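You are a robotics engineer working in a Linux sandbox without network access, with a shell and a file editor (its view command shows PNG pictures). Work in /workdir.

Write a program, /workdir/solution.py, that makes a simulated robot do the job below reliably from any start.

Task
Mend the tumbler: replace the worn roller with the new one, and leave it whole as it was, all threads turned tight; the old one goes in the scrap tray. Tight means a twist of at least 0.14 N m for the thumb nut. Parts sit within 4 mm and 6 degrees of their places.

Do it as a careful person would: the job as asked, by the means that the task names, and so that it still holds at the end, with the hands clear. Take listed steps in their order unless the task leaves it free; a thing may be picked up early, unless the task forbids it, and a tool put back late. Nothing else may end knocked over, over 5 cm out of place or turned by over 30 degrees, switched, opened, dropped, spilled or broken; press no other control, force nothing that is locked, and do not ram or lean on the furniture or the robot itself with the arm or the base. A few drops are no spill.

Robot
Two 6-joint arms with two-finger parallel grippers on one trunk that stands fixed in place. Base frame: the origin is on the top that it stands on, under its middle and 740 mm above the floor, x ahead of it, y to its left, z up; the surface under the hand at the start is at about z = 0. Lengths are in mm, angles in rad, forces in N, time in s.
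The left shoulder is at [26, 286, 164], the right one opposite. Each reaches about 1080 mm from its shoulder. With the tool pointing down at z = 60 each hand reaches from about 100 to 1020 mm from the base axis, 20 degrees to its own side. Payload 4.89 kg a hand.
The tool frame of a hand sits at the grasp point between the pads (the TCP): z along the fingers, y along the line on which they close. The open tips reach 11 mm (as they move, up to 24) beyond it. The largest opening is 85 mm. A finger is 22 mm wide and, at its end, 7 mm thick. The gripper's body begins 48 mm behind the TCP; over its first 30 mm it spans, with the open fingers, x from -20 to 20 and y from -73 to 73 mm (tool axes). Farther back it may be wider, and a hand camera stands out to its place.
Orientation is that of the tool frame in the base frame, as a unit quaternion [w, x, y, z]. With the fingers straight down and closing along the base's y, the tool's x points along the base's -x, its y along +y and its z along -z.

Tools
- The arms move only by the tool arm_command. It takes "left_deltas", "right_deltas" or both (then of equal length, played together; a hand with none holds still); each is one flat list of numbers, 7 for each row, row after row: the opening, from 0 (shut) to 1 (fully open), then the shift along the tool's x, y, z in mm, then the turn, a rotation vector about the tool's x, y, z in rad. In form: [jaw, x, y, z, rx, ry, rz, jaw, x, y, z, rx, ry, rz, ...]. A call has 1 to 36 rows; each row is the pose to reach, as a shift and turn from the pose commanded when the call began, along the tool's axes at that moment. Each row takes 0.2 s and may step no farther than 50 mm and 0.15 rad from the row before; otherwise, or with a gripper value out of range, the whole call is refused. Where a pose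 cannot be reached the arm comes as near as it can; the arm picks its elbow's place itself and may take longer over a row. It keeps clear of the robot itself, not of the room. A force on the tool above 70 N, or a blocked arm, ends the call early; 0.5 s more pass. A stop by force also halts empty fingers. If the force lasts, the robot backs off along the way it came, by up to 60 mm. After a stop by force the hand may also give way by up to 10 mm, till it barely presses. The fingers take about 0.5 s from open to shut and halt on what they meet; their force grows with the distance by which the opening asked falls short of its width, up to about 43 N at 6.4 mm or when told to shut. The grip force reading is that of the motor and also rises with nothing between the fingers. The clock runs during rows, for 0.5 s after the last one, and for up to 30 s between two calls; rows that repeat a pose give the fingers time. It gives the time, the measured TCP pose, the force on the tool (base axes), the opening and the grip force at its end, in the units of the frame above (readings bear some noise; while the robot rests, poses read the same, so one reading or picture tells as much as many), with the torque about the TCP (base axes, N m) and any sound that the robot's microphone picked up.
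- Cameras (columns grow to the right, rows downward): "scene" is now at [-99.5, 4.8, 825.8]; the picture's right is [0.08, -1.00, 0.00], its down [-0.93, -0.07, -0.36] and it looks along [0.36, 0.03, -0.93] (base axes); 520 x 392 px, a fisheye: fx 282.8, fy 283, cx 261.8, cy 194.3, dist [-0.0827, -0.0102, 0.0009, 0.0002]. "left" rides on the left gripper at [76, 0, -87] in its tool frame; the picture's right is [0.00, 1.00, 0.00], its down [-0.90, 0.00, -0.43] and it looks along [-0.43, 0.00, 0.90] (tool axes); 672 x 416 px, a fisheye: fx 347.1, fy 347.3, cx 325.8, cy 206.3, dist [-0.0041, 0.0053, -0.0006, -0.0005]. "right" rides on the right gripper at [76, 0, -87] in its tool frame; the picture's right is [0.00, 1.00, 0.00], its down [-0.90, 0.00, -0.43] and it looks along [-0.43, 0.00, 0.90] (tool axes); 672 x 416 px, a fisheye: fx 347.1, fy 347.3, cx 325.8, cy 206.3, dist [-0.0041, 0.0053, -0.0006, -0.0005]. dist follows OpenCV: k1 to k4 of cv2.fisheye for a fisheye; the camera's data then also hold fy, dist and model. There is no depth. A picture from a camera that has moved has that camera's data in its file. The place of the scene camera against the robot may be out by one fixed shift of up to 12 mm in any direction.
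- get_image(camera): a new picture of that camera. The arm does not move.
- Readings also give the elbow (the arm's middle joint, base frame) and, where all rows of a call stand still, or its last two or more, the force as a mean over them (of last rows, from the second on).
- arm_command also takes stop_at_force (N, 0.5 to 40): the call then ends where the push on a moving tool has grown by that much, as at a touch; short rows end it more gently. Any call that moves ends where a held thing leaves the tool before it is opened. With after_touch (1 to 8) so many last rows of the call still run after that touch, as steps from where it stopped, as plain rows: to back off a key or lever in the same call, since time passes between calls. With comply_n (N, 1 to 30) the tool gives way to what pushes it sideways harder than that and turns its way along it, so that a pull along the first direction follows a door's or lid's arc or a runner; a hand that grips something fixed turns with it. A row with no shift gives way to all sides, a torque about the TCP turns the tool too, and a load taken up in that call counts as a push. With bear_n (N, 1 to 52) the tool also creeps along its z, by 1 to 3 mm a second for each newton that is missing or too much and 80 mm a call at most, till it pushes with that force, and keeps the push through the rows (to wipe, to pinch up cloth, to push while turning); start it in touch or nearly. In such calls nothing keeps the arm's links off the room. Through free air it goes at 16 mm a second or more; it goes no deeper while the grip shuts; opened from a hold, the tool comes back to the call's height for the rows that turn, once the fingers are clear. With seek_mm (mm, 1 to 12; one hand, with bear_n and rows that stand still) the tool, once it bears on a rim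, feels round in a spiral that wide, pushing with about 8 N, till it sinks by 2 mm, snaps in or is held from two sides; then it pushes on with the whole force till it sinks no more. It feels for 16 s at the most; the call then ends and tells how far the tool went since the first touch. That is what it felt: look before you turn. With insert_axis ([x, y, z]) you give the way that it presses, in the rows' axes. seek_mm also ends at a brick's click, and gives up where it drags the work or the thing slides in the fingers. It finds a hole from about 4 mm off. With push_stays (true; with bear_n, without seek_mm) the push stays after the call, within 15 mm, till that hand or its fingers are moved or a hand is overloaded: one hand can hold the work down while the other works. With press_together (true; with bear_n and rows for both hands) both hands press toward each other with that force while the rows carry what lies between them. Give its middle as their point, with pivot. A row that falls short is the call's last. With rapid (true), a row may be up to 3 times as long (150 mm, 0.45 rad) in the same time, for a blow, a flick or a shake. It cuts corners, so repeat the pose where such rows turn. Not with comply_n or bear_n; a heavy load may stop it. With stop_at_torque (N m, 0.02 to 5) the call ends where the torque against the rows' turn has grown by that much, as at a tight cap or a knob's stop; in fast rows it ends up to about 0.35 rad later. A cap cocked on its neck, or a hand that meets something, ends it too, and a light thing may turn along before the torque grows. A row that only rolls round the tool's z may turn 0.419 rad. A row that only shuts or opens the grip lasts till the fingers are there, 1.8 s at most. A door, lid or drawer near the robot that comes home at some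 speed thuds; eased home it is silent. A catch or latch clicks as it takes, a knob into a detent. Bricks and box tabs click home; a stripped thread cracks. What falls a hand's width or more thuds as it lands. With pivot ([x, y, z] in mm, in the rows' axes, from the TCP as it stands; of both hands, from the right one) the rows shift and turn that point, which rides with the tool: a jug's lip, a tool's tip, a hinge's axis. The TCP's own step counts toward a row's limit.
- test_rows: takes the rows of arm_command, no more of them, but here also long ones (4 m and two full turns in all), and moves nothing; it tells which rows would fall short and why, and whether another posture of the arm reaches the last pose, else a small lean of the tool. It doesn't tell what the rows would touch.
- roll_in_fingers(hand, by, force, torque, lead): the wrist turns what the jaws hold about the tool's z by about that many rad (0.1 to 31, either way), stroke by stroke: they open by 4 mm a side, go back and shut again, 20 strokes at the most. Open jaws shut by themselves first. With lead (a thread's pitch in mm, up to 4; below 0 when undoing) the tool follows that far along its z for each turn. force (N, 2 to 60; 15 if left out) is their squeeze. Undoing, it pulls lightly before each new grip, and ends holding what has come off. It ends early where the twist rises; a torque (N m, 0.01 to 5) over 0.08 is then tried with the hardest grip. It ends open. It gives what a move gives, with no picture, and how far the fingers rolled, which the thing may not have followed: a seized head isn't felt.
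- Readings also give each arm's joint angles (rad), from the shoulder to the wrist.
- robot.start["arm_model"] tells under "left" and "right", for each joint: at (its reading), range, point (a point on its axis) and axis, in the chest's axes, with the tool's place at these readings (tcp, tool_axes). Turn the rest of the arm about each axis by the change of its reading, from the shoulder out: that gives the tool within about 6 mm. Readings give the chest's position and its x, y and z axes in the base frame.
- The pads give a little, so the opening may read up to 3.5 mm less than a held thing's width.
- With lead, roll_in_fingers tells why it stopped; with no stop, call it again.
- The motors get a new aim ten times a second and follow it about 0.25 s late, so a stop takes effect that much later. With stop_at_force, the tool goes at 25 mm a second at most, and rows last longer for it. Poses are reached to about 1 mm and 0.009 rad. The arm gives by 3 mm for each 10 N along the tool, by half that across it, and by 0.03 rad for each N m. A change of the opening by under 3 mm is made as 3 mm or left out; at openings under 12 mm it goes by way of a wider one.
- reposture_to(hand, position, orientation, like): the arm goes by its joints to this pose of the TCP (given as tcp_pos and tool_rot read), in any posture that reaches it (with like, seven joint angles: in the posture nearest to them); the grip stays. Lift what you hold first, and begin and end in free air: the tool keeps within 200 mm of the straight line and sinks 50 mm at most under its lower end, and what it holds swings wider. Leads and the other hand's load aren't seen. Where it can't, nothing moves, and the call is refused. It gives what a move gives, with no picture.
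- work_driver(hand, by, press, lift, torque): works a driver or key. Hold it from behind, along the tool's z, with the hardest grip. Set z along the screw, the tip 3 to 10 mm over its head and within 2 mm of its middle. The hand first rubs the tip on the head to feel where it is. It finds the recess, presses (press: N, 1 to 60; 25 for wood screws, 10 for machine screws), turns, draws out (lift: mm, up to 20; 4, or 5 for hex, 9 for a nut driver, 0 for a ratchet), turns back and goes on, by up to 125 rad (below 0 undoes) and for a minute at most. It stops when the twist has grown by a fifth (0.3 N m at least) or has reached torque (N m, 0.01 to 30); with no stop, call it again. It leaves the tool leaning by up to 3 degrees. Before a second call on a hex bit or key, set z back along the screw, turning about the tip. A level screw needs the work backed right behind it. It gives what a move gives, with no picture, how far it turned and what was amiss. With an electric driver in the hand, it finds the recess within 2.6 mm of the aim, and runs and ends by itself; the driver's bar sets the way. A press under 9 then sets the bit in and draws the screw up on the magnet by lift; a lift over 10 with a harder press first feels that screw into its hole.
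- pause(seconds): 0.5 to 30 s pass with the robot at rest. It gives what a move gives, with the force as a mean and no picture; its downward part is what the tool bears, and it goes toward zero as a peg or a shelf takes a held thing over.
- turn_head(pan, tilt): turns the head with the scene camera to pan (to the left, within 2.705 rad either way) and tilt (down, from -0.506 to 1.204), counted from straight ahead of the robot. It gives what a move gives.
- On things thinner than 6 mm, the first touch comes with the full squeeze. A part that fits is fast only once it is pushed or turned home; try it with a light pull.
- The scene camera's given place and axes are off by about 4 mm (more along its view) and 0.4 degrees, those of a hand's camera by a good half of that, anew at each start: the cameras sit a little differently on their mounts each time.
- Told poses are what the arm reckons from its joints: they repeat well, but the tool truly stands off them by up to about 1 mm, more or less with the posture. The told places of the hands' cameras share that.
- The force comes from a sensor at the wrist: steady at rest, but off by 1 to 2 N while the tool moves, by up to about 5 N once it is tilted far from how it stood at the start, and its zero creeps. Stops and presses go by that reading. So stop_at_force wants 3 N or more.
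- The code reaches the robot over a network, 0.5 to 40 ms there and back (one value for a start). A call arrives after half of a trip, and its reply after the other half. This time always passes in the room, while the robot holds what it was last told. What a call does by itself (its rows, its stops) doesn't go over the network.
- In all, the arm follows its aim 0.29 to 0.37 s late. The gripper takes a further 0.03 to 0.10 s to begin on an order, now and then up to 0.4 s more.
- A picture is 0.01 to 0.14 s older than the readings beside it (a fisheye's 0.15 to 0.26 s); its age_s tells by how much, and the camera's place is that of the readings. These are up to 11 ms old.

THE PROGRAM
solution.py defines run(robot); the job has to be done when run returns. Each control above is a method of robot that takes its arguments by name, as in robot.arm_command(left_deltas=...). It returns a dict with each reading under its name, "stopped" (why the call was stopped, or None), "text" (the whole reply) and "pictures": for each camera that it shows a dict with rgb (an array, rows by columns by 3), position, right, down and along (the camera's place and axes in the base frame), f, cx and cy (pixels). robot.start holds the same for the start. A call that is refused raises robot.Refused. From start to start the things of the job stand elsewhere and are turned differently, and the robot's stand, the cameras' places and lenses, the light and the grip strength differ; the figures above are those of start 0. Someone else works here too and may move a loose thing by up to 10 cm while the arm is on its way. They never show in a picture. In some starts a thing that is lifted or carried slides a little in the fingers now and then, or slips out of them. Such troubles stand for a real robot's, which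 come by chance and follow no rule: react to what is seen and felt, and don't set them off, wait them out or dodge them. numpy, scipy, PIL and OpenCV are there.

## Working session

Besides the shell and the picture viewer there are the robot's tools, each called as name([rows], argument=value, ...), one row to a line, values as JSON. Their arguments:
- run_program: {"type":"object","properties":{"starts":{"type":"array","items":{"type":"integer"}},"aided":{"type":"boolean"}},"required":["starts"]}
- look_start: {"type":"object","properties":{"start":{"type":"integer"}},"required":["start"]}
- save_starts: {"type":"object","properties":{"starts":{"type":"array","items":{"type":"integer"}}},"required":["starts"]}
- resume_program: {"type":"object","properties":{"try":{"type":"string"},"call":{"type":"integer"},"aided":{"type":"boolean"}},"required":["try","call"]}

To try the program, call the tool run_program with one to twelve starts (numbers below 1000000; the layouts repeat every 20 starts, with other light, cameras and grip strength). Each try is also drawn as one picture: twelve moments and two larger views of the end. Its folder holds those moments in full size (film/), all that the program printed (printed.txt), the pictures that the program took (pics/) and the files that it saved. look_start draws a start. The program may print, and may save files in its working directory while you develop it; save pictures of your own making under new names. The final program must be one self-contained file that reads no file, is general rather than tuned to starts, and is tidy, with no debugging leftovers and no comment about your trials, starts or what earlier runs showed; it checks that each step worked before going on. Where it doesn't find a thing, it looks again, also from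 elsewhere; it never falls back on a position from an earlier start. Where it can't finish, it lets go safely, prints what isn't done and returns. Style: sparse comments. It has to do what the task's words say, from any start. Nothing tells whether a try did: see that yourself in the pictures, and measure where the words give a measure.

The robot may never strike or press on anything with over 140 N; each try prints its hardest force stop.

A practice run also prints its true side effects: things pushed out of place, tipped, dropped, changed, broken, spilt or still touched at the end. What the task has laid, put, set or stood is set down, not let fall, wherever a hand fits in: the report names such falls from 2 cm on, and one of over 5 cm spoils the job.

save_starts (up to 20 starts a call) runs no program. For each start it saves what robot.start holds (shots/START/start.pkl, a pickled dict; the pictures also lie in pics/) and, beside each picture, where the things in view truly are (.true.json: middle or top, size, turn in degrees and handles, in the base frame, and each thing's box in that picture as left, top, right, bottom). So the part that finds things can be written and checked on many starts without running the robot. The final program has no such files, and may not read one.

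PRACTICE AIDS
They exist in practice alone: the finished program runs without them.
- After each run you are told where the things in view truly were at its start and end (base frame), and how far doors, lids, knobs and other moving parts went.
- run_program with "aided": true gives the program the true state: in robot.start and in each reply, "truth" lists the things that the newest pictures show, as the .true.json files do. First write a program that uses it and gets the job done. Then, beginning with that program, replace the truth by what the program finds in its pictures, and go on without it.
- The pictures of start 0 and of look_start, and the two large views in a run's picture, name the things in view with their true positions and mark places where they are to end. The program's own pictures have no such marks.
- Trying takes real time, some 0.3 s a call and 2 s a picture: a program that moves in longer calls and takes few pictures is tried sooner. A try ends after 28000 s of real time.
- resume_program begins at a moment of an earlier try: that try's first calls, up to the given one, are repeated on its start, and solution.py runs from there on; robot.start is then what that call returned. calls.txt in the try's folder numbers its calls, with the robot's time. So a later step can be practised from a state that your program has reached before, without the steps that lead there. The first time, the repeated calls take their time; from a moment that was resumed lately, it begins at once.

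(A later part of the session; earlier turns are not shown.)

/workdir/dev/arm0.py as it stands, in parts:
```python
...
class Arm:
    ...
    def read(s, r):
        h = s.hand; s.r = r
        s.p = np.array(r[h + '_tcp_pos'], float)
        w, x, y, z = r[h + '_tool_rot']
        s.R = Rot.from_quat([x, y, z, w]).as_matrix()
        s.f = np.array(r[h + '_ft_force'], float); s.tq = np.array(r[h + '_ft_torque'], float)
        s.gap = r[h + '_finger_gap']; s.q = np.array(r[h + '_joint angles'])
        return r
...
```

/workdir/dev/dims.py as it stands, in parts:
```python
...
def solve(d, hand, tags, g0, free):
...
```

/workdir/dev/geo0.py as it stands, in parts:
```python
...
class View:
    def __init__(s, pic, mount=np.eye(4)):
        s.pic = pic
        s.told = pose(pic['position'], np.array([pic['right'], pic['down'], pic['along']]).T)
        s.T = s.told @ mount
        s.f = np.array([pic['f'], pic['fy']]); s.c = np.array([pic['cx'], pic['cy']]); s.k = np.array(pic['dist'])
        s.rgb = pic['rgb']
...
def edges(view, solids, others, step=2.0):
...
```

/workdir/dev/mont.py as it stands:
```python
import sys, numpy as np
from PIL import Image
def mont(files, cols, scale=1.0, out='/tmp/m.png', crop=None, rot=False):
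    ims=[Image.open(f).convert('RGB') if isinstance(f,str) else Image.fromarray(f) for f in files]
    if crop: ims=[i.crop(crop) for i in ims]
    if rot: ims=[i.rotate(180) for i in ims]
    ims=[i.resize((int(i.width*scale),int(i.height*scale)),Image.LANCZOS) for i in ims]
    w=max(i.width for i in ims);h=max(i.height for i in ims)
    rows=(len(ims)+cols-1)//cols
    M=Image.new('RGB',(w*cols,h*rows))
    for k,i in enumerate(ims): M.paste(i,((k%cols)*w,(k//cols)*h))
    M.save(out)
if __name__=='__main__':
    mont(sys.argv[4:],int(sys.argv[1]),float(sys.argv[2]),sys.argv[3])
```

```bash
cd /workdir/dev; cat > vis.py <<'E'
"""Mend the rock tumbler: swap its worn drive roller for the new one.

Things are modelled as boxes and cylinders. They are found by matching their colours in a picture
and measured by fitting their outlines to its edges. Lengths are in mm.
"""
from collections import namedtuple

import cv2
import numpy as np
from scipy.spatial.transform import Rotation

X, Y, UP = np.eye(3)
LEVEL = X + Y
QUARTER = np.pi / 2


# ---------------------------------------------------------------- geometry

def rot(vector):
    return Rotation.from_rotvec(vector).as_matrix()


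def pose(p=(0, 0, 0), R=np.eye(3)):
    T = np.eye(4)
    T[:3, :3], T[:3, 3] = R, p
    return T


def apply(T, points):
    return np.asarray(points) @ T[:3, :3].T + T[:3, 3]


def unit(v):
    return v / np.maximum(np.linalg.norm(v, axis=-1, keepdims=True), 1e-9)


def bearing(v):
    return np.arctan2(v[1], v[0])


def wrap(angle, period=2 * np.pi):
    return (angle + period / 2) % period - period / 2


def grid(*axes):
    return np.stack(np.meshgrid(*axes, indexing='ij'), -1)


Solid = namedtuple('Solid', 'colour round T half fillet')


def box(colour, x, y, z, fillet=0):
    low, high = np.array([x, y, z], float).T
    return Solid(colour, False, pose((low + high) / 2), abs(high - low) / 2, fillet)


def rod(colour, r, x, y=0, z=0, fillet=0):
    T = pose([sum(x) / 2, y, z], rot(QUARTER * Y))
    return Solid(colour, True, T, np.array([r, r, abs(x[1] - x[0]) / 2]), fillet)


def post(colour, r, z, x=0):
    return Solid(colour, True, pose([x, 0, sum(z) / 2]), np.array([r, r, (z[1] - z[0]) / 2]), 0)


def placed(solids, T):
    return [s._replace(T=T @ s.T) for s in solids]


def cast(solids, eye, rays):
    """Depth at which each ray meets each solid; a last row stands for the background."""
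    depth = np.full((len(solids) + 1, len(rays)), 1e6)
    for k, s in enumerate(solids):
        o = (eye - s.T[:3, 3]) @ s.T[:3, :3] / s.half
        d = rays @ s.T[:3, :3] / s.half + 1e-13
        near, far = np.minimum((-1 - o) / d, (1 - o) / d), np.maximum((-1 - o) / d, (1 - o) / d)
        if s.round:
            a, b = (d[:, :2] ** 2).sum(1), d[:, :2] @ o[:2]
            root = np.sqrt(np.maximum(b * b - a * (o[:2] @ o[:2] - 1), 0))
            near[:, 0] = near[:, 1] = (-b - root) / a
            far[:, 0] = far[:, 1] = (-b + root) / a
        near, far = near.max(1), far.min(1)
        depth[k] = np.where((near < far) & (near > 0), near, np.inf)
    return depth


def outline(solid, eye, step):
    """Points of a solid's silhouette and their outward normals, square to the line of sight."""
    R, half = solid.T[:3, :3], solid.half - solid.fillet
    o = (eye - solid.T[:3, 3]) @ R
    pieces = [np.zeros((3, 0, 3))]

    def line(middle, axis, out):
        n = max(1, int(2 * half[axis] / step))
        along = np.eye(3)[axis]
        points = middle + np.outer((2 * np.arange(n) + 1) / n - 1, half[axis] * along)
        pieces.append(np.broadcast_arrays(points, along, out))

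    if solid.round:
        angles = np.linspace(0, 2 * np.pi, max(12, int(8 * half[0] / step)), endpoint=False)
        ring = np.c_[np.cos(angles), np.sin(angles), 0 * angles]
        for end in (-1, 1):
            rim = ring[(ring @ o > half[0]) != (end * o[2] > half[2])]
            pieces.append((rim * half[0] + end * half[2] * UP, np.cross(UP, rim), rim + end * UP))
            if np.hypot(*o[:2]) > half[0]:
                out = rot((bearing(o) + end * np.arccos(half[0] / np.hypot(*o[:2]))) * UP) @ X
                line(out * half[0], 2, out)
    else:
        for axis in range(3):
            for signs in ((1, 1), (1, -1), (-1, 1), (-1, -1)):
                out = np.insert(signs, axis, 0)
                if (out * o > half).sum() == 1:
                    line(out * half, axis, out)
    points, tangents, out = np.concatenate(pieces, 1)
    normals = unit(np.cross(points - o, tangents))
    normals *= np.sign((normals * out).sum(1, keepdims=True))
    return apply(solid.T, points + solid.fillet * normals), normals @ R.T


# ---------------------------------------------------------------- models

STUD_X, ROLLER_Y, DECK_Z, TRAY_FLOOR = 62, 22, 47, 4


def tumbler_model():
    """Origin on the table between the studs, x toward the gear, the idle roller at +y."""
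    solids = [box('teal', (-90, 100), (-55, 55), (0, DECK_Z), 4),
              rod('black', 10, (-54, 54), ROLLER_Y, 70), rod('steel', 3, (-71, 71), ROLLER_Y, 70)]
    for x in (-STUD_X, STUD_X):
        solids += [box('black', (x - 6, x + 6), (-40, 40), (DECK_Z, 66)), post('steel', 3, (80.5, 101.5), x)]
        solids += [box('black', (x - 6, x + 6), y, (66, 80.5)) for y in ((-40, -26), (-18, 18), (26, 40))]
    return solids


def roller_model(colour):
    return [rod(colour, 10, (-54, 54)), rod('steel', 3, (-71, 71.5)), rod('white', 15, (71.5, 80.5))]


def tray_model(colour, x, y, height):
    walls = [box(colour, (s * x, s * (x - 3)), (-y, y), (0, height)) for s in (-1, 1)]
    walls += [box(colour, (-x, x), (s * y, s * (y - 3)), (0, height)) for s in (-1, 1)]
    return [box(colour, (-x, x), (-y, y), (0, TRAY_FLOOR))] + walls


NUT = [post('brass', 10.4, (-6, 6))]
KEEPER = [box('white', (-36, 36), (-8, 8), (-2, 8))]
KEEPER += [box('white', (x - 3, x + 3), (-6, 6), (-8, -2)) for x in (-ROLLER_Y, ROLLER_Y)]
BARREL = [rod('black', 28, (-42, -12), fillet=4), rod('black', 28, (12, 42), fillet=4), rod('yellow', 28, (-12, 12))]


def tip_reach(gap):
    """How far the finger tips stand beyond the TCP."""
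    return np.sqrt(57.5 ** 2 - (gap / 2 - 5.5) ** 2) - 33


def gripper_model(gap):
    tip, solids = tip_reach(gap), [box('hand', (-30, 30), (-40, 40), (-80, -46))]
    for s in (-1, 1):
        solids += [box('hand', (-12.5, 12.5), (s * (gap / 2 - 0.3), s * (gap / 2 + 9)), (tip - 40, tip + 1)),
                   box('hand', (-9, 9), (s * (gap / 2 + 5), s * (gap / 2 + 15)), (tip - 40, tip - 6)),
                   box('hand', (-20, 20), (s * (gap / 2 - 3), s * 75), (-60, tip - 35))]
    return solids


class Thing:
    """A model at a pose, which is kept relative to whatever carries it."""

    def __init__(self, name, model):
        self.name, self.model = name, model
        self.parent = self.local = None

    @property
    def T(self):
        return self.local if self.parent is None else self.parent.T @ self.local

    @T.setter
    def T(self, T):
        self.local = T if self.parent is None else np.linalg.inv(self.parent.T) @ T

    @property
    def p(self):
        return self.T[:3, 3].copy()

    @property
    def yaw(self):
        return bearing(self.T[:3, 0])

    def attach(self, parent):
        T = self.T
        self.parent = parent
        self.T = T

    def solids(self):
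        return placed(self.model, self.T)


# ---------------------------------------------------------------- vision

# Hue, saturation and value (the mat's is 1): each rises from 0 to 1 and falls again over four marks.
ANY = (-999, -998, 998, 999)
COLOURS = {'teal': ((155, 175, 205, 220), (0.12, 0.24, 0.6, 0.8), (0.05, 0.25, 8, 9)),
           'black': (ANY, (-1, 0, 0.3, 0.6), (-1, 0, 0.5, 0.9)),
           'white': (ANY, (-1, 0, 0.2, 0.35), (0.7, 1.9, 8, 9)),
           'steel': (ANY, (-1, 0, 0.09, 0.15), (0.45, 0.8, 8, 9)),
           'tan': ((5, 22, 50, 75), (0.06, 0.13, 0.3, 0.42), (0.25, 0.55, 8, 9)),
           'brass': ((27, 36, 55, 70), (0.3, 0.6, 1, 2), (0.2, 0.5, 8, 9)),
           'yellow': ((36, 44, 70, 90), (0.2, 0.45, 1, 2), (0.6, 1, 8, 9)),
           'orange': ((7, 11, 19, 26), (0.3, 0.55, 1, 2), (0.3, 0.6, 8, 9)),
           'red': ((-15, -5, 7, 11), (0.3, 0.55, 1, 2), (0.1, 0.3, 8, 9))}


class View:
    """A fisheye picture, white-balanced on the green mat."""

    def __init__(self, picture, mount=np.eye(4), blockers=()):
        axes = np.array([picture['right'], picture['down'], picture['along']]).T
        self.told, self.mount, self.blockers = pose(picture['position'], axes), mount, list(blockers)
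        self.focal, self.centre = np.array([picture['f'], picture['fy']]), np.array([picture['cx'], picture['cy']])
        self.lens = [*picture['dist'][::-1], 1]
        image = cv2.GaussianBlur(picture['rgb'].astype(np.float32), (0, 0), 0.7) + 1
        pixels = image[::3, ::3].reshape(-1, 3)
        r, g, b = pixels.T
        mat = pixels[(g * g > 1.17 * r * b) & (g > 1.03 * b) & (g > 0.95 * r) & (g > 40)]
        level = np.median(mat / mat[:, 1:2], 0) * np.median(mat[:, 1]) if len(mat) > 300 else [105, 125, 110]
        image = (image / level * [0.84, 1, 0.88]).astype(np.float32)
        self.tones, self.hsv = np.sqrt(image), cv2.cvtColor(image, cv2.COLOR_RGB2HSV)
        self.hsv[..., 0] = (self.hsv[..., 0] + 60) % 360 - 60
        self.maps = {}

    @property
    def T(self):
        return self.told @ self.mount

    def likeness(self, colour):
        if colour not in self.maps:
            ramps = [np.interp(self.hsv[..., k], marks, [0, 1, 1, 0]) for k, marks in enumerate(COLOURS[colour])]
            self.maps[colour] = np.prod(ramps, 0).astype(np.float32)
        return self.maps[colour]

    def project(self, points):
        q = apply(np.linalg.inv(self.T), points)
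        radius = np.hypot(q[..., 0], q[..., 1]) + 1e-9
        angle = np.arctan2(radius, q[..., 2])
        scale = angle * np.polyval(self.lens, angle ** 2) / radius
        return q[..., :2] * scale[..., None] * self.focal + self.centre

    def shows(self, pixels, margin=5):
        return ((pixels > margin) & (pixels < np.array(self.hsv.shape[1::-1]) - margin)).all(-1)


def sample(image, pixels):
    return cv2.remap(image, pixels.astype(np.float32), None, cv2.INTER_LINEAR)


def search(view, solids, centre, radius, yaws, count=3):
    """The likeliest shifts and turns about the vertical for solids that are given at their height."""
    size = max(np.linalg.norm(s.T[:2, 3]) + np.linalg.norm(s.half) for s in solids)
    cell = np.clip(size / 25, 1.5, 4)
    n, m = int(size / cell) + 6, int((radius + size) / cell) + 6
    spots = cell * grid(np.arange(-n, n + 1), np.arange(-n, n + 1), [0])[:, :, 0]
    depth = cast(solids, 1e4 * UP, unit(spots.reshape(-1, 3) - 1e4 * UP))
    colours = np.array([s.colour for s in solids] + [''])[depth.argmin(0)].reshape(spots.shape[:2])
    heights = 1e4 - depth.min(0).reshape(colours.shape)
    ground = cell * grid(np.arange(-m, m + 1), np.arange(-m, m + 1), [0])[:, :, 0] + centre * LEVEL
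    scores, total = np.zeros((len(yaws), *ground.shape[:2]), np.float32), 0
    for colour in sorted(set(colours.ravel()) - {''}):
        mask = (colours == colour).astype(np.float32)
        ring = cv2.dilate(mask, np.ones((11, 11))) - cv2.dilate(mask, np.ones((3, 3)))
        weight = np.sqrt(mask.sum()) * (0.4 if colour in ('black', 'steel') else 1)
        kernel, total = weight * (mask / mask.sum() - ring / ring.sum()), total + weight
        plan = sample(view.likeness(colour), view.project(ground + np.median(heights[mask > 0]) * UP))
        for score, yaw in zip(scores, yaws):
            turn = cv2.getRotationMatrix2D((n, n), np.degrees(yaw), 1)
            score += cv2.filter2D(plan, -1, cv2.warpAffine(kernel, turn, kernel.shape))
    best = scores.max(0) / total * (np.linalg.norm(ground - centre * LEVEL, axis=-1) < radius)
    found = []
    while len(found) < count and best.max() > 0.06:
        i, j = np.unravel_index(best.argmax(), best.shape)
        found.append((best[i, j], pose(ground[i, j], rot(yaws[scores[:, i, j].argmax()] * UP))))
        best[np.linalg.norm(ground - ground[i, j], axis=-1) < max(12, size / 2)] = 0
    return found


def visible_edges(view, solids, others):
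    """Silhouette points that the view should show, their normals and their solids' numbers."""
    eye, scene = view.T[:3, 3], solids + others + view.blockers
    step = 4 * np.linalg.norm(solids[0].T[:3, 3] - eye) / view.focal[0]
    lines = [outline(s, eye, step) for s in solids]
    points, normals = (np.concatenate(part) for part in zip(*lines))
    owner = np.repeat(np.arange(len(solids)), [len(line[0]) for line in lines])
    colours = np.array([s.colour for s in scene] + [''])
    inside = cast(scene, eye, unit(points - 0.6 * normals - eye)).argmin(0)
    beyond = cast(scene, eye, unit(points + 0.6 * normals - eye))
    beyond[owner, np.arange(len(owner))] = np.inf
    outside = colours[beyond.argmin(0)]
    keep = (inside == owner) & (outside != colours[owner]) & (outside != 'hand') & view.shows(view.project(points))
    return points[keep], normals[keep], owner[keep]


def edge_peaks(view, points, steps, colours, width):
    """Places (in steps of a pixel) and strengths of the edges across each silhouette point."""
    offsets = np.arange(-2 * width - 5, 2 * width + 6) / 2
    start = view.project(points)
    pixels = start[:, None] + offsets[:, None] * (view.project(points + steps) - start)[:, None]
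    tones, like = sample(view.tones, pixels), np.zeros(pixels.shape[:2])
    for colour in set(colours):
        like[colours == colour] = sample(view.likeness(colour), pixels[colours == colour])
    slope = np.linalg.norm(tones[:, 4:] - tones[:, :-4], axis=-1)
    before, here, after = slope[:, 2:-4], slope[:, 3:-3], slope[:, 4:-2]
    peak = (here > before) & (here >= after)
    places = offsets[5:-5] + peak * 0.25 * (after - before) / np.maximum(2 * here - before - after, 1e-6)
    return places, peak * here ** 2 / (here ** 2 + 0.08 ** 2), like[:, :-10], like[:, 10:]


def fit(views, slacks, things, span, calibrate=False):
    """Fit poses to the edges in the views, starting up to about `span` off; returns each one's support.

    `slacks` gives for each thing to be fitted how far it may shift and turn, along level axes that
    follow its yaw. What rides on a thing moves with it. The other `things` only hide edges.
    """
    bodies = list(slacks)
    members = [[b] + [t for t in things if t.parent is b and t not in slacks] for b in bodies]
    others = [s for t in things if not any(t in group for group in members) for s in t.solids()]
    starts, mount = [b.T for b in bodies], views[0].mount
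    frames = [rot(b.yaw * UP) for b in bodies]
    sigma = np.concatenate([slacks[b] for b in bodies] + [np.repeat([2.5, 0.005], 3) * calibrate])
    x = np.zeros(len(sigma))
    for window in [w for w in span * 0.55 ** np.arange(6) if w > 1.2] + [1, 0.5]:
        groups = [[s for t in group for s in t.solids()] for group in members]
        solids, body_of = sum(groups, []), np.repeat(np.arange(len(bodies)), [len(g) for g in groups])
        width = max(3, int(np.ceil(window * max(v.focal[0] / np.linalg.norm(bodies[0].p - v.T[:3, 3]) for v in views))))
        data = []
        for view in views:
            points, normals, owner = visible_edges(view, solids, others)
            if not len(points):
                continue
            eye, axes, body = view.T[:3, 3], view.T[:3, :3], body_of[owner]
            pixel = np.linalg.norm(points - eye, axis=1, keepdims=True) / view.focal[0]
            J = np.zeros((len(points), len(bodies) + 1, 6))
            J[:, -1] = -np.c_[normals @ axes, np.cross(points - eye, normals) @ axes]
            for k, (b, F) in enumerate(zip(bodies, frames)):
                J[body == k, k] = np.c_[normals @ F, np.cross(points - b.p, normals) @ F][body == k]
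            colours = np.array([s.colour for s in solids])[owner]
            data.append((J.reshape(len(points), -1) * sigma / pixel, body,
                         *edge_peaks(view, points, pixel * normals, colours, width + 2)))
        if not data:
            return [0] * len(bodies)
        J, body, places, sharp, inner, outer = (np.concatenate(part) for part in zip(*data))
        strength, move = sharp * (0.2 + inner) * (1.2 - outer), np.zeros(len(x))
        for spread in width * np.array([0.6, 0.5, 0.4, 0.35, 0.3, 0.25, 0.25]):
            pull = strength * np.exp(-0.5 * ((places - (J @ move)[:, None]) / spread) ** 2)
            mass = pull.sum(1) + 1e-9
            weight = 0.25 * mass / (mass + 0.15) / spread ** 2
            target = (pull * places).sum(1) / mass
            move = np.linalg.solve(J.T @ (J * weight[:, None]) + np.eye(len(x)), J.T @ (weight * target) - x)
        x += move
        twists = (x * sigma).reshape(-1, 2, 3)
        for b, T, F, (shift, turn) in zip(bodies, starts, frames, twists):
            b.T = pose(T[:3, 3] + F @ shift, rot(F @ turn) @ T[:3, :3])
        for view in views:
            view.mount = mount @ pose(twists[-1, 0], rot(twists[-1, 1]))
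    near = np.exp(-0.5 * (places - (J @ move)[:, None]) ** 2)
    support = (sharp * near * (0.3 + 0.7 * inner)).max(1)
    return [support[body == k].sum() / ((body == k).sum() + 4) for k in range(len(bodies))]
E
cat > tv.py <<'E'
from vis import *
import pickle,glob,time
from mont import mont
np.set_printoptions(suppress=True,linewidth=200,precision=1)
def make():
    t=Thing('tumbler',tumbler_model()); t.local=np.eye(4)
    W={'tumbler':t}
    def add(n,m,T):
        k=Thing(n,m); k.parent=t; k.local=T; W[n]=k
    add('barrel',BARREL,pose([0,0,101])); add('worn',roller_model('tan'),pose([0,-22,70]))
    for i,s in enumerate((1,-1)):
        add('nut%d'%i,NUT,pose([62*s,0,97])); add('keeper%d'%i,KEEPER,pose([62*s,0,83],rot(QUARTER*UP)))
    return W
def tr(truth,name,near=None):
    c=[t for t in truth if t['name']==name and ('centre' in t or 'top' in t)]
    if not c: return None
    P=lambda t: np.array(t.get('centre',t.get('top')))
    if near is not None: c.sort(key=lambda t:np.linalg.norm(P(t)-near))
    t=c[0]; T=pose(P(t),rot(np.radians(t['yaw'])*UP))
    if name=='rock tumbler base': T=T@pose([-5,0,-51])
    if 'roller' in name: T=T@pose([-5,0,0])
    if 'keeper' in name: T=T@pose(R=rot(QUARTER*UP))
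    return T
def err(T,U,period=2*np.pi):
    if U is None: return np.full(4,np.nan)
    return np.r_[T[:3,3]-U[:3,3],np.degrees(wrap(bearing(T[:3,0])-bearing(U[:3,0]),period))]
def hview(l,mount=np.eye(4)):
    v=View(l,mount,placed(gripper_model(l['gap']),pose(l['p'],l['R']))); v.rgb=l['rgb']; return v
def draw(v,things,others=(),scale=2,crop=None):
    im=cv2.resize(v.rgb,None,fx=scale,fy=scale,interpolation=cv2.INTER_CUBIC)
    P=visible_edges(v,[s for t in things for s in t.solids()],[s for t in others for s in t.solids()])[0]
    for u in (v.project(P)+.5)*scale-.5: cv2.circle(im,(int(round(u[0])),int(round(u[1]))),1,(255,0,255),-1)
    if crop is not None: im=im[max(0,crop[1]*scale):crop[3]*scale,max(0,crop[0]*scale):crop[2]*scale]
    return im
E
cat > t1.py <<'E'
from tv import *
import json
pics=[]
for d in sorted(glob.glob('../runs/00[56]_start*')):
    l=pickle.load(open(d+'/log.pkl','rb'))[0]; pics.append((d[-7:],l,l['truth']))
for i in range(20):
    s=pickle.load(open('../shots/%d/start.pkl'%i,'rb'))
    f=glob.glob('../shots/%d/pics/*scene.true.json'%i)[0]; t=json.load(open(f))
    pics.append(('s%d'%i,s['pictures']['scene'],t if isinstance(t,list) else t['things']))
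for n,l,truth in pics:
    v=View(l); W=make(); out=[]; t0=time.time()
    for name,S,per in (('rock tumbler base',[s for t in W.values() for s in t.solids()],2),('steel parts tray',tray_model('steel',100,85,14),1),('scrap tray',tray_model('red',100,42.5,28),1),('new roller',placed(roller_model('orange'),pose([0,0,14])),2)):
        F=search(v,S,np.array([250,-30,0]),400,np.arange(0,per*np.pi,np.pi/18))
        e=err(F[0][1],tr(truth,name),np.pi*per)
        out.append('%.2f %.2f %s'%(F[0][0],F[1][0] if len(F)>1 else 0,e[[0,1,3]].round()))
    print(n,' | '.join(out),round(time.time()-t0,1))
E
python t1.py
```

```text
_start0 0.40 0.13 [ 1. 11.  6.] | 0.93 0.48 [nan nan nan] | 0.85 0.41 [17. 13.  0.] | 0.81 0.28 [ 4.  9. -4.] 1.2
_start1 0.48 0.13 [ 8.  9. -2.] | 0.55 0.37 [nan nan nan] | 0.84 0.41 [21. 13.  0.] | 0.79 0.33 [6. 8. 1.] 1.1
start12 0.59 0.14 [ 7. -3. -2.] | 0.71 0.63 [nan nan nan] | 0.80 0.37 [18. -4. -2.] | 0.76 0.39 [ 7. -4.  2.] 1.1
start17 0.39 0.14 [   7.   -9. -178.] | 0.96 0.61 [nan nan nan] | 0.87 0.44 [21. -5.  0.] | 0.70 0.35 [ 9. -8.  3.] 1.1
_start3 0.51 0.15 [ 7. -1. -2.] | 0.60 0.37 [nan nan nan] | 0.79 0.39 [21.  9.  0.] | 0.80 0.32 [1. 4. 5.] 1.1
_start6 0.39 0.13 [2. 3. 1.] | 0.52 0.35 [nan nan nan] | 0.88 0.44 [9. 1. 0.] | 0.85 0.31 [-3. -1.  2.] 1.1
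start13 0.54 0.15 [ 9.  6. -0.] | 0.58 0.57 [nan nan nan] | 0.88 0.45 [21.  9.  0.] | 0.73 0.32 [5. 7. 4.] 1.1
start14 0.38 0.14 [-9. -1.  5.] | 0.95 0.61 [nan nan nan] | 0.82 0.39 [15.  2. -4.] | 0.77 0.29 [ 4. -1.  4.] 1.1
start15 0.49 0.15 [ 4. -9. -4.] | 0.54 0.32 [nan nan nan] | 0.82 0.40 [17. -3.  0.] | 0.83 0.35 [ -1. -10.   1.] 1.1
_start2 0.52 0.16 [-2. -5. -4.] | 0.59 0.43 [nan nan nan] | 0.89 0.44 [7. 3. 0.] | 0.79 0.31 [-3. -7.  4.] 1.1
_start4 0.44 0.13 [11.  4.  4.] | 0.56 0.34 [nan nan nan] | 0.78 0.39 [17. 13.  0.] | 0.79 0.36 [5. 4. 5.] 1.1
_start5 0.50 0.14 [-5.  1.  2.] | 0.94 0.59 [nan nan nan] | 0.89 0.44 [5. 5. 0.] | 0.82 0.31 [-12.   0.  -5.] 1.1
_start8 0.37 0.13 [14. -2.  1.] | 0.92 0.64 [nan nan nan] | 0.80 0.39 [25.  5.  0.] | 0.77 0.28 [ 5. -1.  3.] 1.1
_start9 0.53 0.15 [ 1. -2. -1.] | 0.92 0.58 [nan nan nan] | 0.81 0.39 [18.  3. -3.] | 0.82 0.38 [ 1. -0. -1.] 1.1
s0 0.39 0.13 [ 1. 11.  6.] | 0.93 0.54 [nan nan nan] | 0.84 0.41 [17. 13.  0.] | 0.72 0.26 [ 4.  9. -4.] 1.1
s1 0.50 0.13 [ 8.  9. -2.] | 0.57 0.40 [-217. -111.   40.] | 0.84 0.41 [21. 13.  0.] | 0.77 0.32 [6. 8. 1.] 1.2
s2 0.51 0.15 [ 2. -1. -4.] | 0.56 0.42 [nan nan nan] | 0.90 0.45 [11.  7.  0.] | 0.77 0.31 [-3. -3.  4.] 1.2
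s3 0.50 0.15 [ 3.  3. -2.] | 0.54 0.37 [-257. -103.   20.] | 0.81 0.40 [21.  9.  0.] | 0.78 0.34 [1. 8. 5.] 1.2
s4 0.44 0.15 [11.  4.  4.] | 0.62 0.37 [nan nan nan] | 0.78 0.40 [21. 13.  0.] | 0.77 0.36 [5. 4. 5.] 1.2
s5 0.49 0.15 [-9.  1.  2.] | 0.93 0.49 [nan nan nan] | 0.90 0.45 [5. 5. 0.] | 0.80 0.30 [-16.   4.  -5.] 1.2
s6 0.38 0.13 [10. -1.  1.] | 0.58 0.37 [-217. -115.   30.] | 0.88 0.44 [13.  1.  0.] | 0.83 0.31 [ 1. -1.  2.] 1.2
s7 0.48 0.16 [-9. -2.  3.] | 0.94 0.48 [ -5.  -7. -90.] | 0.85 0.43 [5. 1. 0.] | 0.78 0.31 [-13.  -3.   0.] 1.2
s8 0.37 0.12 [2. 2. 1.] | 0.92 0.57 [ 11.   1. -90.] | 0.84 0.42 [21.  9.  0.] | 0.85 0.31 [5. 7. 3.] 1.2
s9 0.53 0.15 [ 1. -6. -1.] | 0.92 0.44 [  7. -11. -90.] | 0.81 0.39 [14. -1. -3.] | 0.81 0.35 [ 1. -4. -1.] 1.2
s10 0.50 0.14 [6. 5. 4.] | 0.59 0.44 [-219.  -95.  -70.] | 0.87 0.44 [19.  9.  0.] | 0.86 0.31 [ 4.  3. -2.] 1.2
s11 0.56 0.14 [ 2. -6. -2.] | 0.73 0.51 [  9.  -7. -90.] | 0.86 0.43 [7. 1. 0.] | 0.85 0.30 [-4. -5.  1.] 1.2
s12 0.58 0.15 [ 3. -3. -2.] | 0.93 0.46 [  9.  -7. -90.] | 0.77 0.36 [14. -4. -2.] | 0.77 0.35 [-1. -0.  2.] 1.2
s13 0.57 0.16 [13.  6. -0.] | 0.68 0.45 [ 19.   5. -90.] | 0.87 0.44 [25.  9.  0.] | 0.75 0.32 [9. 7. 4.] 1.2
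s14 0.37 0.14 [-9. -5.  5.] | 0.95 0.56 [ 11.  -7. -90.] | 0.82 0.40 [19. -2. -4.] | 0.80 0.32 [ 4. -5.  4.] 1.2
s15 0.48 0.15 [ 4. -9. -4.] | 0.42 0.33 [-265.  -99.  -90.] | 0.82 0.41 [17. -3.  0.] | 0.84 0.36 [-1. -7.  1.] 1.1
s16 0.48 0.12 [15. -5. -4.] | 0.54 0.46 [ 19.  -7. -90.] | 0.86 0.42 [25.  1.  0.] | 0.82 0.34 [10. -2. -2.] 1.1
s17 0.40 0.14 [  11.   -9. -178.] | 0.93 0.41 [ 19. -13. -90.] | 0.86 0.43 [21. -1.  0.] | 0.68 0.35 [ 9. -4.  3.] 1.1
s18 0.40 0.15 [ 2. 22.  2.] | 0.85 0.62 [  7.  21. -90.] | 0.82 0.41 [13. 25.  0.] | 0.77 0.30 [-2. 22.  1.] 1.2
s19 0.52 0.16 [ 6. 11.  1.] | 0.83 0.48 [ 15.   9. -90.] | 0.88 0.44 [17. 17.  0.] | 0.85 0.33 [ 3. 12. -1.] 1.2
```

```bash
cd /workdir/dev; ls; cat > t2.py <<'E'
from tv import *
import json
for i in range(20):
    s=pickle.load(open('../shots/%d/start.pkl'%i,'rb'))
    f=glob.glob('../shots/%d/pics/*scene.true.json'%i)[0]; t=json.load(open(f)); t=t if isinstance(t,list) else t['things']
    v=View(s['pictures']['scene']); k=[x for x in t if x['name']=='steel parts tray']
    if not k: print(i,None); continue
    c=np.array(k[0].get('centre',k[0].get('top')))
    h=sample(v.hsv,v.project(grid(np.arange(-60,61,10),np.arange(-50,51,10),[0])[:,:,0]+c))
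    print(i,c,k[0]['yaw'],k[0]['size'],np.percentile(h.reshape(-1,3),[10,50,90],axis=0).T.round(2).tolist())
E
python t2.py | sed -E 's/([0-9]\.[0-9]{2})[0-9]+/\1/g'
```

```text
arm0.py
base.py
col.pkl
col.py
col2.py
col3.py
dims.py
ex1.py
ex2.py
ex3.py
ex4.py
ex5.py
geo0.py
mont.py
short.sh
t1.py
tv.py
v1.py
vis.py
0 None
1 [ 351. -295.    7.] -90.0 [170.0, 200.0, 14.0] [[16.9, 18.82, 20.75], [0.12, 0.13, 0.13], [1.22, 1.27, 1.3]]
2 None
3 [ 351. -295.    7.] -90.0 [170.0, 200.0, 14.0] [[18.33, 20.24, 21.64], [0.12, 0.13, 0.13], [1.34, 1.37, 1.38]]
4 None
5 None
6 [ 351. -295.    7.] -90.0 [170.0, 200.0, 14.0] [[16.83, 19.18, 21.38], [0.12, 0.13, 0.14], [1.05, 1.11, 1.14]]
7 [ 351. -295.    7.] -90.0 [170.0, 200.0, 14.0] [[5.97, 13.92, 21.01], [0.06, 0.07, 0.09], [1.2, 1.26, 1.29]]
8 [ 351. -295.    7.] -90.0 [170.0, 200.0, 14.0] [[2.1, 10.22, 15.95], [0.07, 0.08, 0.09], [1.19, 1.24, 1.26]]
9 [ 351. -295.    7.] -90.0 [170.0, 200.0, 14.0] [[-1.23, 7.16, 14.38], [0.05, 0.05, 0.06], [1.14, 1.18, 1.19]]
10 [ 301. -295.    7.] -90.0 [170.0, 200.0, 14.0] [[18.07, 21.72, 25.2], [0.11, 0.13, 0.14], [1.04, 1.11, 1.14]]
11 [ 301. -295.    7.] -90.0 [170.0, 200.0, 14.0] [[13.68, 18.98, 23.57], [0.09, 0.1, 0.11], [1.06, 1.1, 1.13]]
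12 [ 301. -295.    7.] -90.0 [170.0, 200.0, 14.0] [[8.18, 10.85, 13.8], [0.07, 0.07, 0.08], [1.2, 1.22, 1.24]]
13 [ 351. -295.    7.] -90.0 [170.0, 200.0, 14.0] [[20.87, 23.51, 25.51], [0.09, 0.1, 0.12], [0.97, 1.04, 1.09]]
14 [ 351. -295.    7.] -90.0 [170.0, 200.0, 14.0] [[-19.43, -13.82, -6.46], [0.04, 0.04, 0.04], [1.31, 1.35, 1.37]]
15 [ 351. -295.    7.] -90.0 [170.0, 200.0, 14.0] [[19.34, 20.56, 22.14], [0.14, 0.14, 0.15], [1.23, 1.27, 1.28]]
16 [ 351. -295.    7.] -90.0 [170.0, 200.0, 14.0] [[14.3, 17.86, 21.56], [0.11, 0.12, 0.13], [1.18, 1.21, 1.23]]
17 [ 351. -245.    7.] -90.0 [170.0, 200.0, 14.0] [[6.81, 13.89, 18.71], [0.03, 0.04, 0.05], [1.21, 1.26, 1.28]]
18 [ 351. -295.    7.] -90.0 [170.0, 200.0, 14.0] [[-0.91, 5.49, 11.25], [0.09, 0.1, 0.11], [1.27, 1.31, 1.35]]
19 [ 251. -295.    7.] -90.0 [170.0, 200.0, 14.0] [[9.36, 13.4, 16.88], [0.08, 0.09, 0.09], [1.1, 1.17, 1.21]]
```

```bash
cd /workdir/dev; python - <<'E'
s=open('vis.py').read()
s=s.replace("""'steel': (ANY, (-1, 0, 0.09, 0.15), (0.45, 0.8, 8, 9)),""","""'steel': ((-99, -60, 50, 80), (-1, 0, 0.18, 0.28), (0.45, 0.8, 8, 9)),""")
s=s.replace("""            self.maps[colour] = np.prod""","""            ramps[0] = np.maximum(ramps[0], np.interp(self.hsv[..., 1], [0.06, 0.1], [1, 0]))
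            self.maps[colour] = np.prod""")
s=s.replace("""        plan = sample(view.likeness(colour), view.project(ground + np.median(heights[mask > 0]) * UP))
""","""        height = np.median(heights[mask > cv2.erode(mask, None)])
        plan = sample(view.likeness(colour), view.project(ground + height * UP))
""")
open('vis.py','w').write(s)
s=open('t1.py').read()
s=s.replace("e=err(F[0][1],tr(truth,name),np.pi*per)","e=err(F[0][1],tr(truth,name) if 'steel' not in name else np.eye(4),np.pi*per)")
open('t1.py','w').write(s)
E
python t1.py | cut -c1-130
```

```text
_start0 0.40 0.13 [ 5. 11.  6.] | 0.95 0.48 [ 358. -290.    0.] | 0.88 0.43 [1. 5. 0.] | 0.81 0.28 [ 4.  9. -4.] 1.2
_start1 0.50 0.13 [ 8.  9. -2.] | 0.95 0.60 [ 358. -286.    0.] | 0.88 0.43 [5. 9. 0.] | 0.79 0.33 [6. 8. 1.] 1.2
start12 0.59 0.13 [ 7. -3. -2.] | 0.75 0.62 [ 302. -302.    0.] | 0.84 0.40 [ 2.  0. -2.] | 0.77 0.37 [ 7. -0.  2.] 1.2
start17 0.40 0.14 [  7. -13. 172.] | 0.96 0.57 [ 358. -254.    0.] | 0.90 0.45 [ 5. -9.  0.] | 0.71 0.37 [13. -4.  3.] 1.2
_start3 0.52 0.14 [ 7. -1. -2.] | 0.96 0.66 [ 358. -298.    0.] | 0.84 0.41 [5. 5. 0.] | 0.81 0.34 [1. 4. 5.] 1.2
_start6 0.41 0.13 [2. 3. 1.] | 0.92 0.60 [ 350. -290.    0.] | 0.91 0.46 [-7. -3.  0.] | 0.87 0.30 [-3. -1.  2.] 1.3
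start13 0.55 0.15 [ 9.  6. -0.] | 0.89 0.59 [ 362. -286.    0.] | 0.90 0.46 [5. 5. 0.] | 0.74 0.31 [5. 7. 4.] 1.2
start14 0.40 0.13 [ 3. -1. -5.] | 0.94 0.56 [ 354. -294.    0.] | 0.86 0.41 [-1. -2. -4.] | 0.78 0.30 [ 4. -1.  4.] 1.2
start15 0.51 0.14 [ 4. -9. -4.] | 0.96 0.69 [ 358. -306.    0.] | 0.87 0.42 [ 1. -7.  0.] | 0.84 0.34 [  3. -10.   1.] 1.2
_start2 0.53 0.16 [-2. -5. -4.] | 0.84 0.65 [ 306. -246.    0.] | 0.92 0.46 [-5. -1.  0.] | 0.79 0.31 [-3. -7.  4.] 1.2
_start4 0.45 0.14 [11.  4.  4.] | 0.94 0.69 [ 358. -294.    0.] | 0.84 0.41 [5. 9. 0.] | 0.80 0.36 [5. 4. 5.] 1.3
_start5 0.49 0.14 [-5.  1.  2.] | 0.92 0.57 [ 346. -290.    0.] | 0.91 0.46 [-11.   1.   0.] | 0.84 0.31 [-12.   0.  -5.] 1.2
_start8 0.39 0.13 [14. -2.  1.] | 0.95 0.61 [ 358. -298.    0.] | 0.86 0.42 [ 9. -3.  0.] | 0.77 0.31 [9. 3. 3.] 1.3
_start9 0.54 0.14 [ 5. -2. -1.] | 0.95 0.58 [ 358. -302.    0.] | 0.86 0.41 [ 2. -1. -3.] | 0.82 0.39 [ 1. -0. -1.] 1.3
s0 0.40 0.12 [ 5. 11.  6.] | 0.96 0.42 [ 358. -286.    0.] | 0.88 0.42 [1. 9. 0.] | 0.74 0.26 [ 4.  9. -4.] 1.2
s1 0.51 0.12 [ 8.  9. -2.] | 0.94 0.58 [ 354. -286.    0.] | 0.88 0.43 [5. 9. 0.] | 0.77 0.32 [6. 8. 1.] 1.2
s2 0.51 0.15 [ 2. -1. -4.] | 0.94 0.47 [ 306. -250.    0.] | 0.93 0.47 [-5. -1.  0.] | 0.78 0.32 [-3. -3.  4.] 1.2
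s3 0.51 0.15 [ 3.  3. -2.] | 0.98 0.57 [ 354. -298.    0.] | 0.86 0.42 [5. 5. 0.] | 0.80 0.34 [1. 8. 5.] 1.2
s4 0.44 0.15 [11.  4.  4.] | 0.94 0.58 [ 358. -290.    0.] | 0.85 0.42 [5. 9. 0.] | 0.77 0.36 [5. 4. 5.] 1.2
s5 0.49 0.14 [-5.  1.  2.] | 0.92 0.47 [ 342. -290.    0.] | 0.91 0.45 [-11.   1.   0.] | 0.80 0.29 [-12.   4.  -5.] 1.2
s6 0.40 0.13 [10. -1.  1.] | 0.92 0.58 [ 358. -294.    0.] | 0.91 0.46 [ 1. -3.  0.] | 0.82 0.31 [ 5. -1.  2.] 1.2
s7 0.49 0.16 [-9. -2.  3.] | 0.95 0.49 [ 338. -298.    0.] | 0.89 0.44 [-11.  -3.   0.] | 0.79 0.31 [-9.  1.  0.] 1.2
s8 0.39 0.13 [6. 2. 1.] | 0.95 0.55 [ 354. -290.    0.] | 0.88 0.44 [9. 5. 0.] | 0.85 0.30 [5. 7. 3.] 1.2
s9 0.53 0.14 [ 1. -6. -1.] | 0.96 0.45 [ 354. -302.    0.] | 0.86 0.41 [-2. -5. -3.] | 0.81 0.36 [ 1. -4. -1.] 1.2
s10 0.50 0.13 [10.  5.  4.] | 0.94 0.61 [ 310. -294.    0.] | 0.91 0.46 [7. 5. 0.] | 0.86 0.31 [ 4.  3. -2.] 1.2
s11 0.56 0.14 [ 2. -6. -2.] | 0.94 0.51 [ 302. -302.    0.] | 0.90 0.45 [-5. -3.  0.] | 0.86 0.29 [-4. -5.  1.] 1.2
s12 0.58 0.14 [ 3. -3. -2.] | 0.94 0.46 [ 306. -302.    0.] | 0.82 0.39 [ 2.  0. -2.] | 0.78 0.35 [ 3. -0.  2.] 1.2
s13 0.57 0.15 [13.  6. -0.] | 0.86 0.47 [ 366. -286.    0.] | 0.90 0.45 [13.  5.  0.] | 0.76 0.33 [12.  7.  4.] 1.2
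s14 0.38 0.13 [ 3. -5. -5.] | 0.95 0.41 [ 358. -298.    0.] | 0.87 0.41 [ 3. -6. -4.] | 0.80 0.32 [ 8. -5.  4.] 1.2
s15 0.50 0.15 [ 4. -9. -4.] | 0.96 0.49 [ 354. -306.    0.] | 0.87 0.43 [ 1. -7.  0.] | 0.85 0.35 [-1. -7.  1.] 1.2
s16 0.50 0.13 [15. -5. -4.] | 0.94 0.52 [ 362. -302.    0.] | 0.89 0.43 [ 9. -3.  0.] | 0.83 0.35 [10. -2. -2.] 1.2
s17 0.41 0.14 [  11.   -9. -178.] | 0.97 0.45 [ 362. -254.    0.] | 0.89 0.44 [ 9. -5.  0.] | 0.68 0.36 [13. -4.  3.] 1.2
s18 0.42 0.13 [ 2. 22.  2.] | 0.95 0.62 [ 350. -270.    0.] | 0.86 0.43 [-3. 21.  0.] | 0.79 0.30 [-2. 22.  1.] 1.2
s19 0.53 0.15 [ 6. 11.  1.] | 0.81 0.51 [ 262. -286.    0.] | 0.92 0.46 [ 5. 13.  0.] | 0.86 0.33 [ 3. 12. -1.] 1.2
```

```bash
cd /workdir/dev; cat > t3.py <<'E'
from tv import *
def slack(*a): return np.r_[a[:3],np.radians(a[3:])]
FLAT=slack(10,10,.7,.05,.05,6)
def calib(L,W,hand,T0,flip=True):
    t=W['tumbler']; things=list(W.values())
    V=[hview(l) for l in L if l.get('hand')==hand and l['tag']=='cal']
    t.local=np.eye(4); S=[s for k in things for s in k.solids()]
    F=search(V[0],S,T0[:3,3],130,np.arange(0,2*np.pi,np.pi/24),1)
    res=[]
    for sc,T in F:
        for fl in (0,np.pi):
            t.T=T@pose(R=rot(fl*UP)); q=fit(V[:1],{t:slack(10,10,3,.3,.3,6)},things,10)[0]; res.append((q,t.T))
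    q,t.T=max(res,key=lambda r:r[0]); t.T=pose(t.p*LEVEL,rot(t.yaw*UP))
    q1=fit(V,{t:FLAT},things,9,True); m1=V[0].mount
    sl={t:slack(2,2,.7,.05,.05,1)}
    for n,k in W.items():
        if n=='barrel': sl[k]=slack(5,.5,1,.3,.3,.5)
        if n=='worn': sl[k]=slack(2,.3,.3,.05,.05,.2)
        if 'keeper' in n: sl[k]=slack(.5,.5,.3,.1,.1,2)
    q2=fit(V,sl,things,3,True)
    return V[0].mount,m1,[r[0] for r in res],q1,q2,V
if __name__=='__main__':
  mounts={}
  for d in sorted(glob.glob('../runs/00[56]_start*')):
    L=pickle.load(open(d+'/log.pkl','rb'))
    for hand in ('right','left'):
        C=[l for l in L if l.get('hand')==hand and l['tag']=='cal']
        if len(C)<3: continue
        W=make()
        if hand=='left': W={k:W[k] for k in('tumbler','worn')}
        U=tr(C[0]['truth'],'rock tumbler base'); t0=time.time()
        m,m1,qs,q1,q2,V=calib(L,W,hand,U@pose([10,-15,0]))
        mounts[d,hand]=m
        print(d[-7:],hand[0],np.round(qs,2).tolist(),np.round(q2,2).tolist(),'m',m[:3,3],np.degrees(Rotation.from_matrix(m[:3,:3]).as_rotvec()),'e',err(W['tumbler'].T,U),'%.1fs'%(time.time()-t0), *[W[k].local[:3,3] for k in W if k in('barrel','worn','keeper0')])
  pickle.dump(mounts,open('mounts.pkl','wb'))
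E
python t3.py | tr -s ' '
```

```text
_start0 r [0.59, 0.49] [0.62, 0.55, 0.41, 0.62, 0.55] m [ 4.7 -0. 1.5] [-0.3 0.1 -0.1] e [0.9 0.3 1.3 0.5] 1.6s [ 0.2 0.1 99.5] [ 0.5 -21.9 68.7] [62.4 -0.1 81.8]
_start0 l [0.54, 0.42] [0.56, 0.48] m [-0.3 -0.3 -1.3] [-0.2 0.3 0. ] e [0. 0.1 0.4 0.6] 1.0s [ 0.1 -22.2 69.4]
_start1 r [0.6, 0.5] [0.59, 0.58, 0.54, 0.64, 0.65] m [ 1.4 -2.3 5. ] [0. 0.2 0.1] e [ 0.4 0.9 1.6 -0.4] 1.5s [ 0.3 -0.1 99.5] [ 0.6 -21.9 68.8] [62.4 -0.2 81.9]
_start1 l [0.58, 0.44] [0.58, 0.58] m [ 1.6 -2.9 0.9] [-0. 0.2 0. ] e [-0.1 0.3 0.6 -0.3] 1.0s [ 0. -22. 69.5]
start12 r [0.55, 0.47] [0.56, 0.6, 0.51, 0.56, 0.55] m [-0.3 0.9 1.7] [-0.3 0.1 0.1] e [-0.1 -0.5 1.1 -0.3] 1.5s [-0. 0. 99.7] [ 0.3 -21.9 68.9] [62.2 -0.1 81.9]
start12 l [0.48, 0.36] [0.48, 0.52] m [ 1.2 -0.9 2.1] [-0.2 0. -0. ] e [ 0.9 -0.8 0.3 0.3] 1.1s [ -0.4 -22.2 69.8]
start17 r [0.56, 0.48] [0.55, 0.59, 0.41, 0.46, 0.56] m [ 1.3 -2.2 -0.1] [-0.5 0.1 -0. ] e [ 0.3 0.6 1.2 -0.7] 1.6s [ 0.1 -0. 99.2] [ 0.3 -22. 68.8] [62.1 -0.2 81.9]
start17 l [0.5, 0.37] [0.54, 0.5] m [ 0.3 -2.8 0.9] [-0.3 -0. -0.2] e [ 0.3 0. 0.7 -0.4] 1.1s [ -0.9 -22.2 69.4]
_start3 r [0.59, 0.51] [0.61, 0.61, 0.53, 0.64, 0.66] m [ 2.2 0.6 -5.4] [-0.3 0.2 -0. ] e [-0.4 -0.6 0.5 0.6] 1.5s [-0.2 0.1 99.6] [ 0.5 -22. 69.1] [62.4 -0.1 82.1]
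_start3 l [0.59, 0.44] [0.57, 0.56] m [-1. -1.6 -0.6] [-0. 0.1 0.1] e [-0.4 -0.3 0.5 -0.4] 1.0s [ -0.1 -22.1 69.5]
_start6 r [0.51, 0.44] [0.48, 0.55, 0.46, 0.51, 0.49] m [ 1.5 -0.9 -0.8] [-0.4 0.3 0. ] e [0.7 1.3 0.4 0.1] 1.6s [ 0.5 -0. 100.8] [ 0.5 -22.1 69.4] [62.3 -0.4 82.6]
_start6 l [0.51, 0.39] [0.51, 0.53] m [ 1.7 -2.5 0.9] [-0.1 0.4 0.1] e [ 0.5 -0.4 0.5 0.1] 1.0s [ 0.2 -22.1 69.5]
start13 r [0.58, 0.48] [0.59, 0.58, 0.43, 0.54, 0.55] m [ 1.3 -1.6 -1.4] [-0.4 0.2 0. ] e [ 0.3 0.6 0.4 -0.4] 1.5s [-0. 0.1 99.9] [ 0.2 -21.8 69.5] [62.2 -0. 82.5]
start13 l [0.52, 0.39] [0.54, 0.47] m [ 0.8 -3.4 3.3] [-0. 0.2 -0. ] e [ 1.1 -0.4 0.6 -0.5] 1.0s [ -0. -22.1 69.7]
start14 r [0.59, 0.49] [0.61, 0.52, 0.46, 0.63, 0.61] m [-0.5 0.2 0.5] [-0.4 0.2 -0. ] e [ 0.3 -0.1 0.9 -0.1] 1.5s [ 0. 0.1 100.1] [ 0.4 -22.1 69.1] [62.3 -0.1 82.1]
start14 l [0.5, 0.39] [0.49, 0.46] m [-0.3 -3. 3.5] [-0.3 0.2 0. ] e [ 0. -0.1 0.7 -0. ] 1.0s [ -0.2 -22.1 69.6]
start15 r [0.58, 0.49] [0.57, 0.61, 0.58, 0.65, 0.65] m [-0.2 -3.3 3.9] [-0.2 0.2 -0.1] e [0.6 1.1 1. 0.6] 1.5s [ 0.1 -0. 99.9] [ 0.4 -22. 69.2] [62.3 -0.1 82.3]
start15 l [0.53, 0.39] [0.54, 0.57] m [-0.2 -0.3 -1.6] [-0.1 -0. -0.1] e [0.2 0.5 0.1 0.4] 1.0s [ 0.5 -22.2 69.8]
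_start2 r [0.53, 0.45] [0.55, 0.57, 0.42, 0.43, 0.39] m [-0.5 -2.6 4.6] [-0.3 0.1 0. ] e [-0.4 0. 1. 0.1] 1.5s [ 0.1 0. 99.4] [ 0.3 -21.9 69.5] [62.2 -0.1 82.4]
_start2 l [0.5, 0.39] [0.52, 0.44] m [2.3 0.9 3.8] [0.2 0.2 0. ] e [ 0.9 -0.3 0.6 -0.2] 1.0s [ 0.7 -22.1 69.6]
_start4 r [0.5, 0.42] [0.48, 0.57, 0.49, 0.52, 0.51] m [0.7 1.2 1.6] [-0.4 -0. -0.1] e [-0.7 -0.3 0.7 -0.1] 1.5s [ -0.1 0.1 100.5] [ 0.3 -22. 69.3] [62.3 -0.1 82.4]
_start4 l [0.53, 0.38] [0.53, 0.56] m [ 0.8 -0.6 1.2] [-0.1 0.3 0.1] e [-0.8 -1.3 0.7 -0.3] 1.0s [ -0.1 -22. 69.3]
_start5 r [0.58, 0.49] [0.58, 0.57, 0.48, 0.63, 0.64] m [ 1.8 0.3 -0.1] [-0.5 0. -0.1] e [ 0.6 0.3 0.6 -0. ] 1.5s [ 0. 0.1 99.9] [ 0.3 -21.9 69.4] [62.2 -0.1 82.4]
_start5 l [0.54, 0.41] [0.53, 0.46] m [-0.9 1.6 2.1] [ 0.2 0.1 -0.1] e [ 0.3 -0.2 0.6 -0.3] 1.0s [ -0.2 -22.1 69.4]
_start8 r [0.59, 0.48] [0.61, 0.6, 0.49, 0.6, 0.57] m [ 0.2 -1.3 0.7] [-0.5 0.3 0.1] e [0.7 0.6 1.1 0.2] 1.5s [ 0.3 -0. 99.4] [ 0.3 -21.9 68.9] [62.2 -0.1 81.9]
_start8 l [0.53, 0.4] [0.53, 0.52] m [ 0.7 -0.9 -2.3] [ 0.2 -0. -0.1] e [-0.3 -0.1 0.3 0.6] 1.0s [ -0.1 -22.1 69.5]
_start9 r [0.54, 0.46] [0.56, 0.57, 0.42, 0.58, 0.58] m [-0.9 -1.4 -2. ] [-0.3 0.1 0. ] e [ 0.3 -0. 0.9 -0.2] 1.5s [-0. 0.1 99.7] [ 0.4 -22. 69. ] [62.4 -0.1 82. ]
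_start9 l [0.49, 0.38] [0.52, 0.43] m [ 2.6 -1.8 2.5] [-0. 0.1 0. ] e [ 0.2 -0.6 0.8 -0.2] 1.0s [ -0.4 -22.3 69.3]
```

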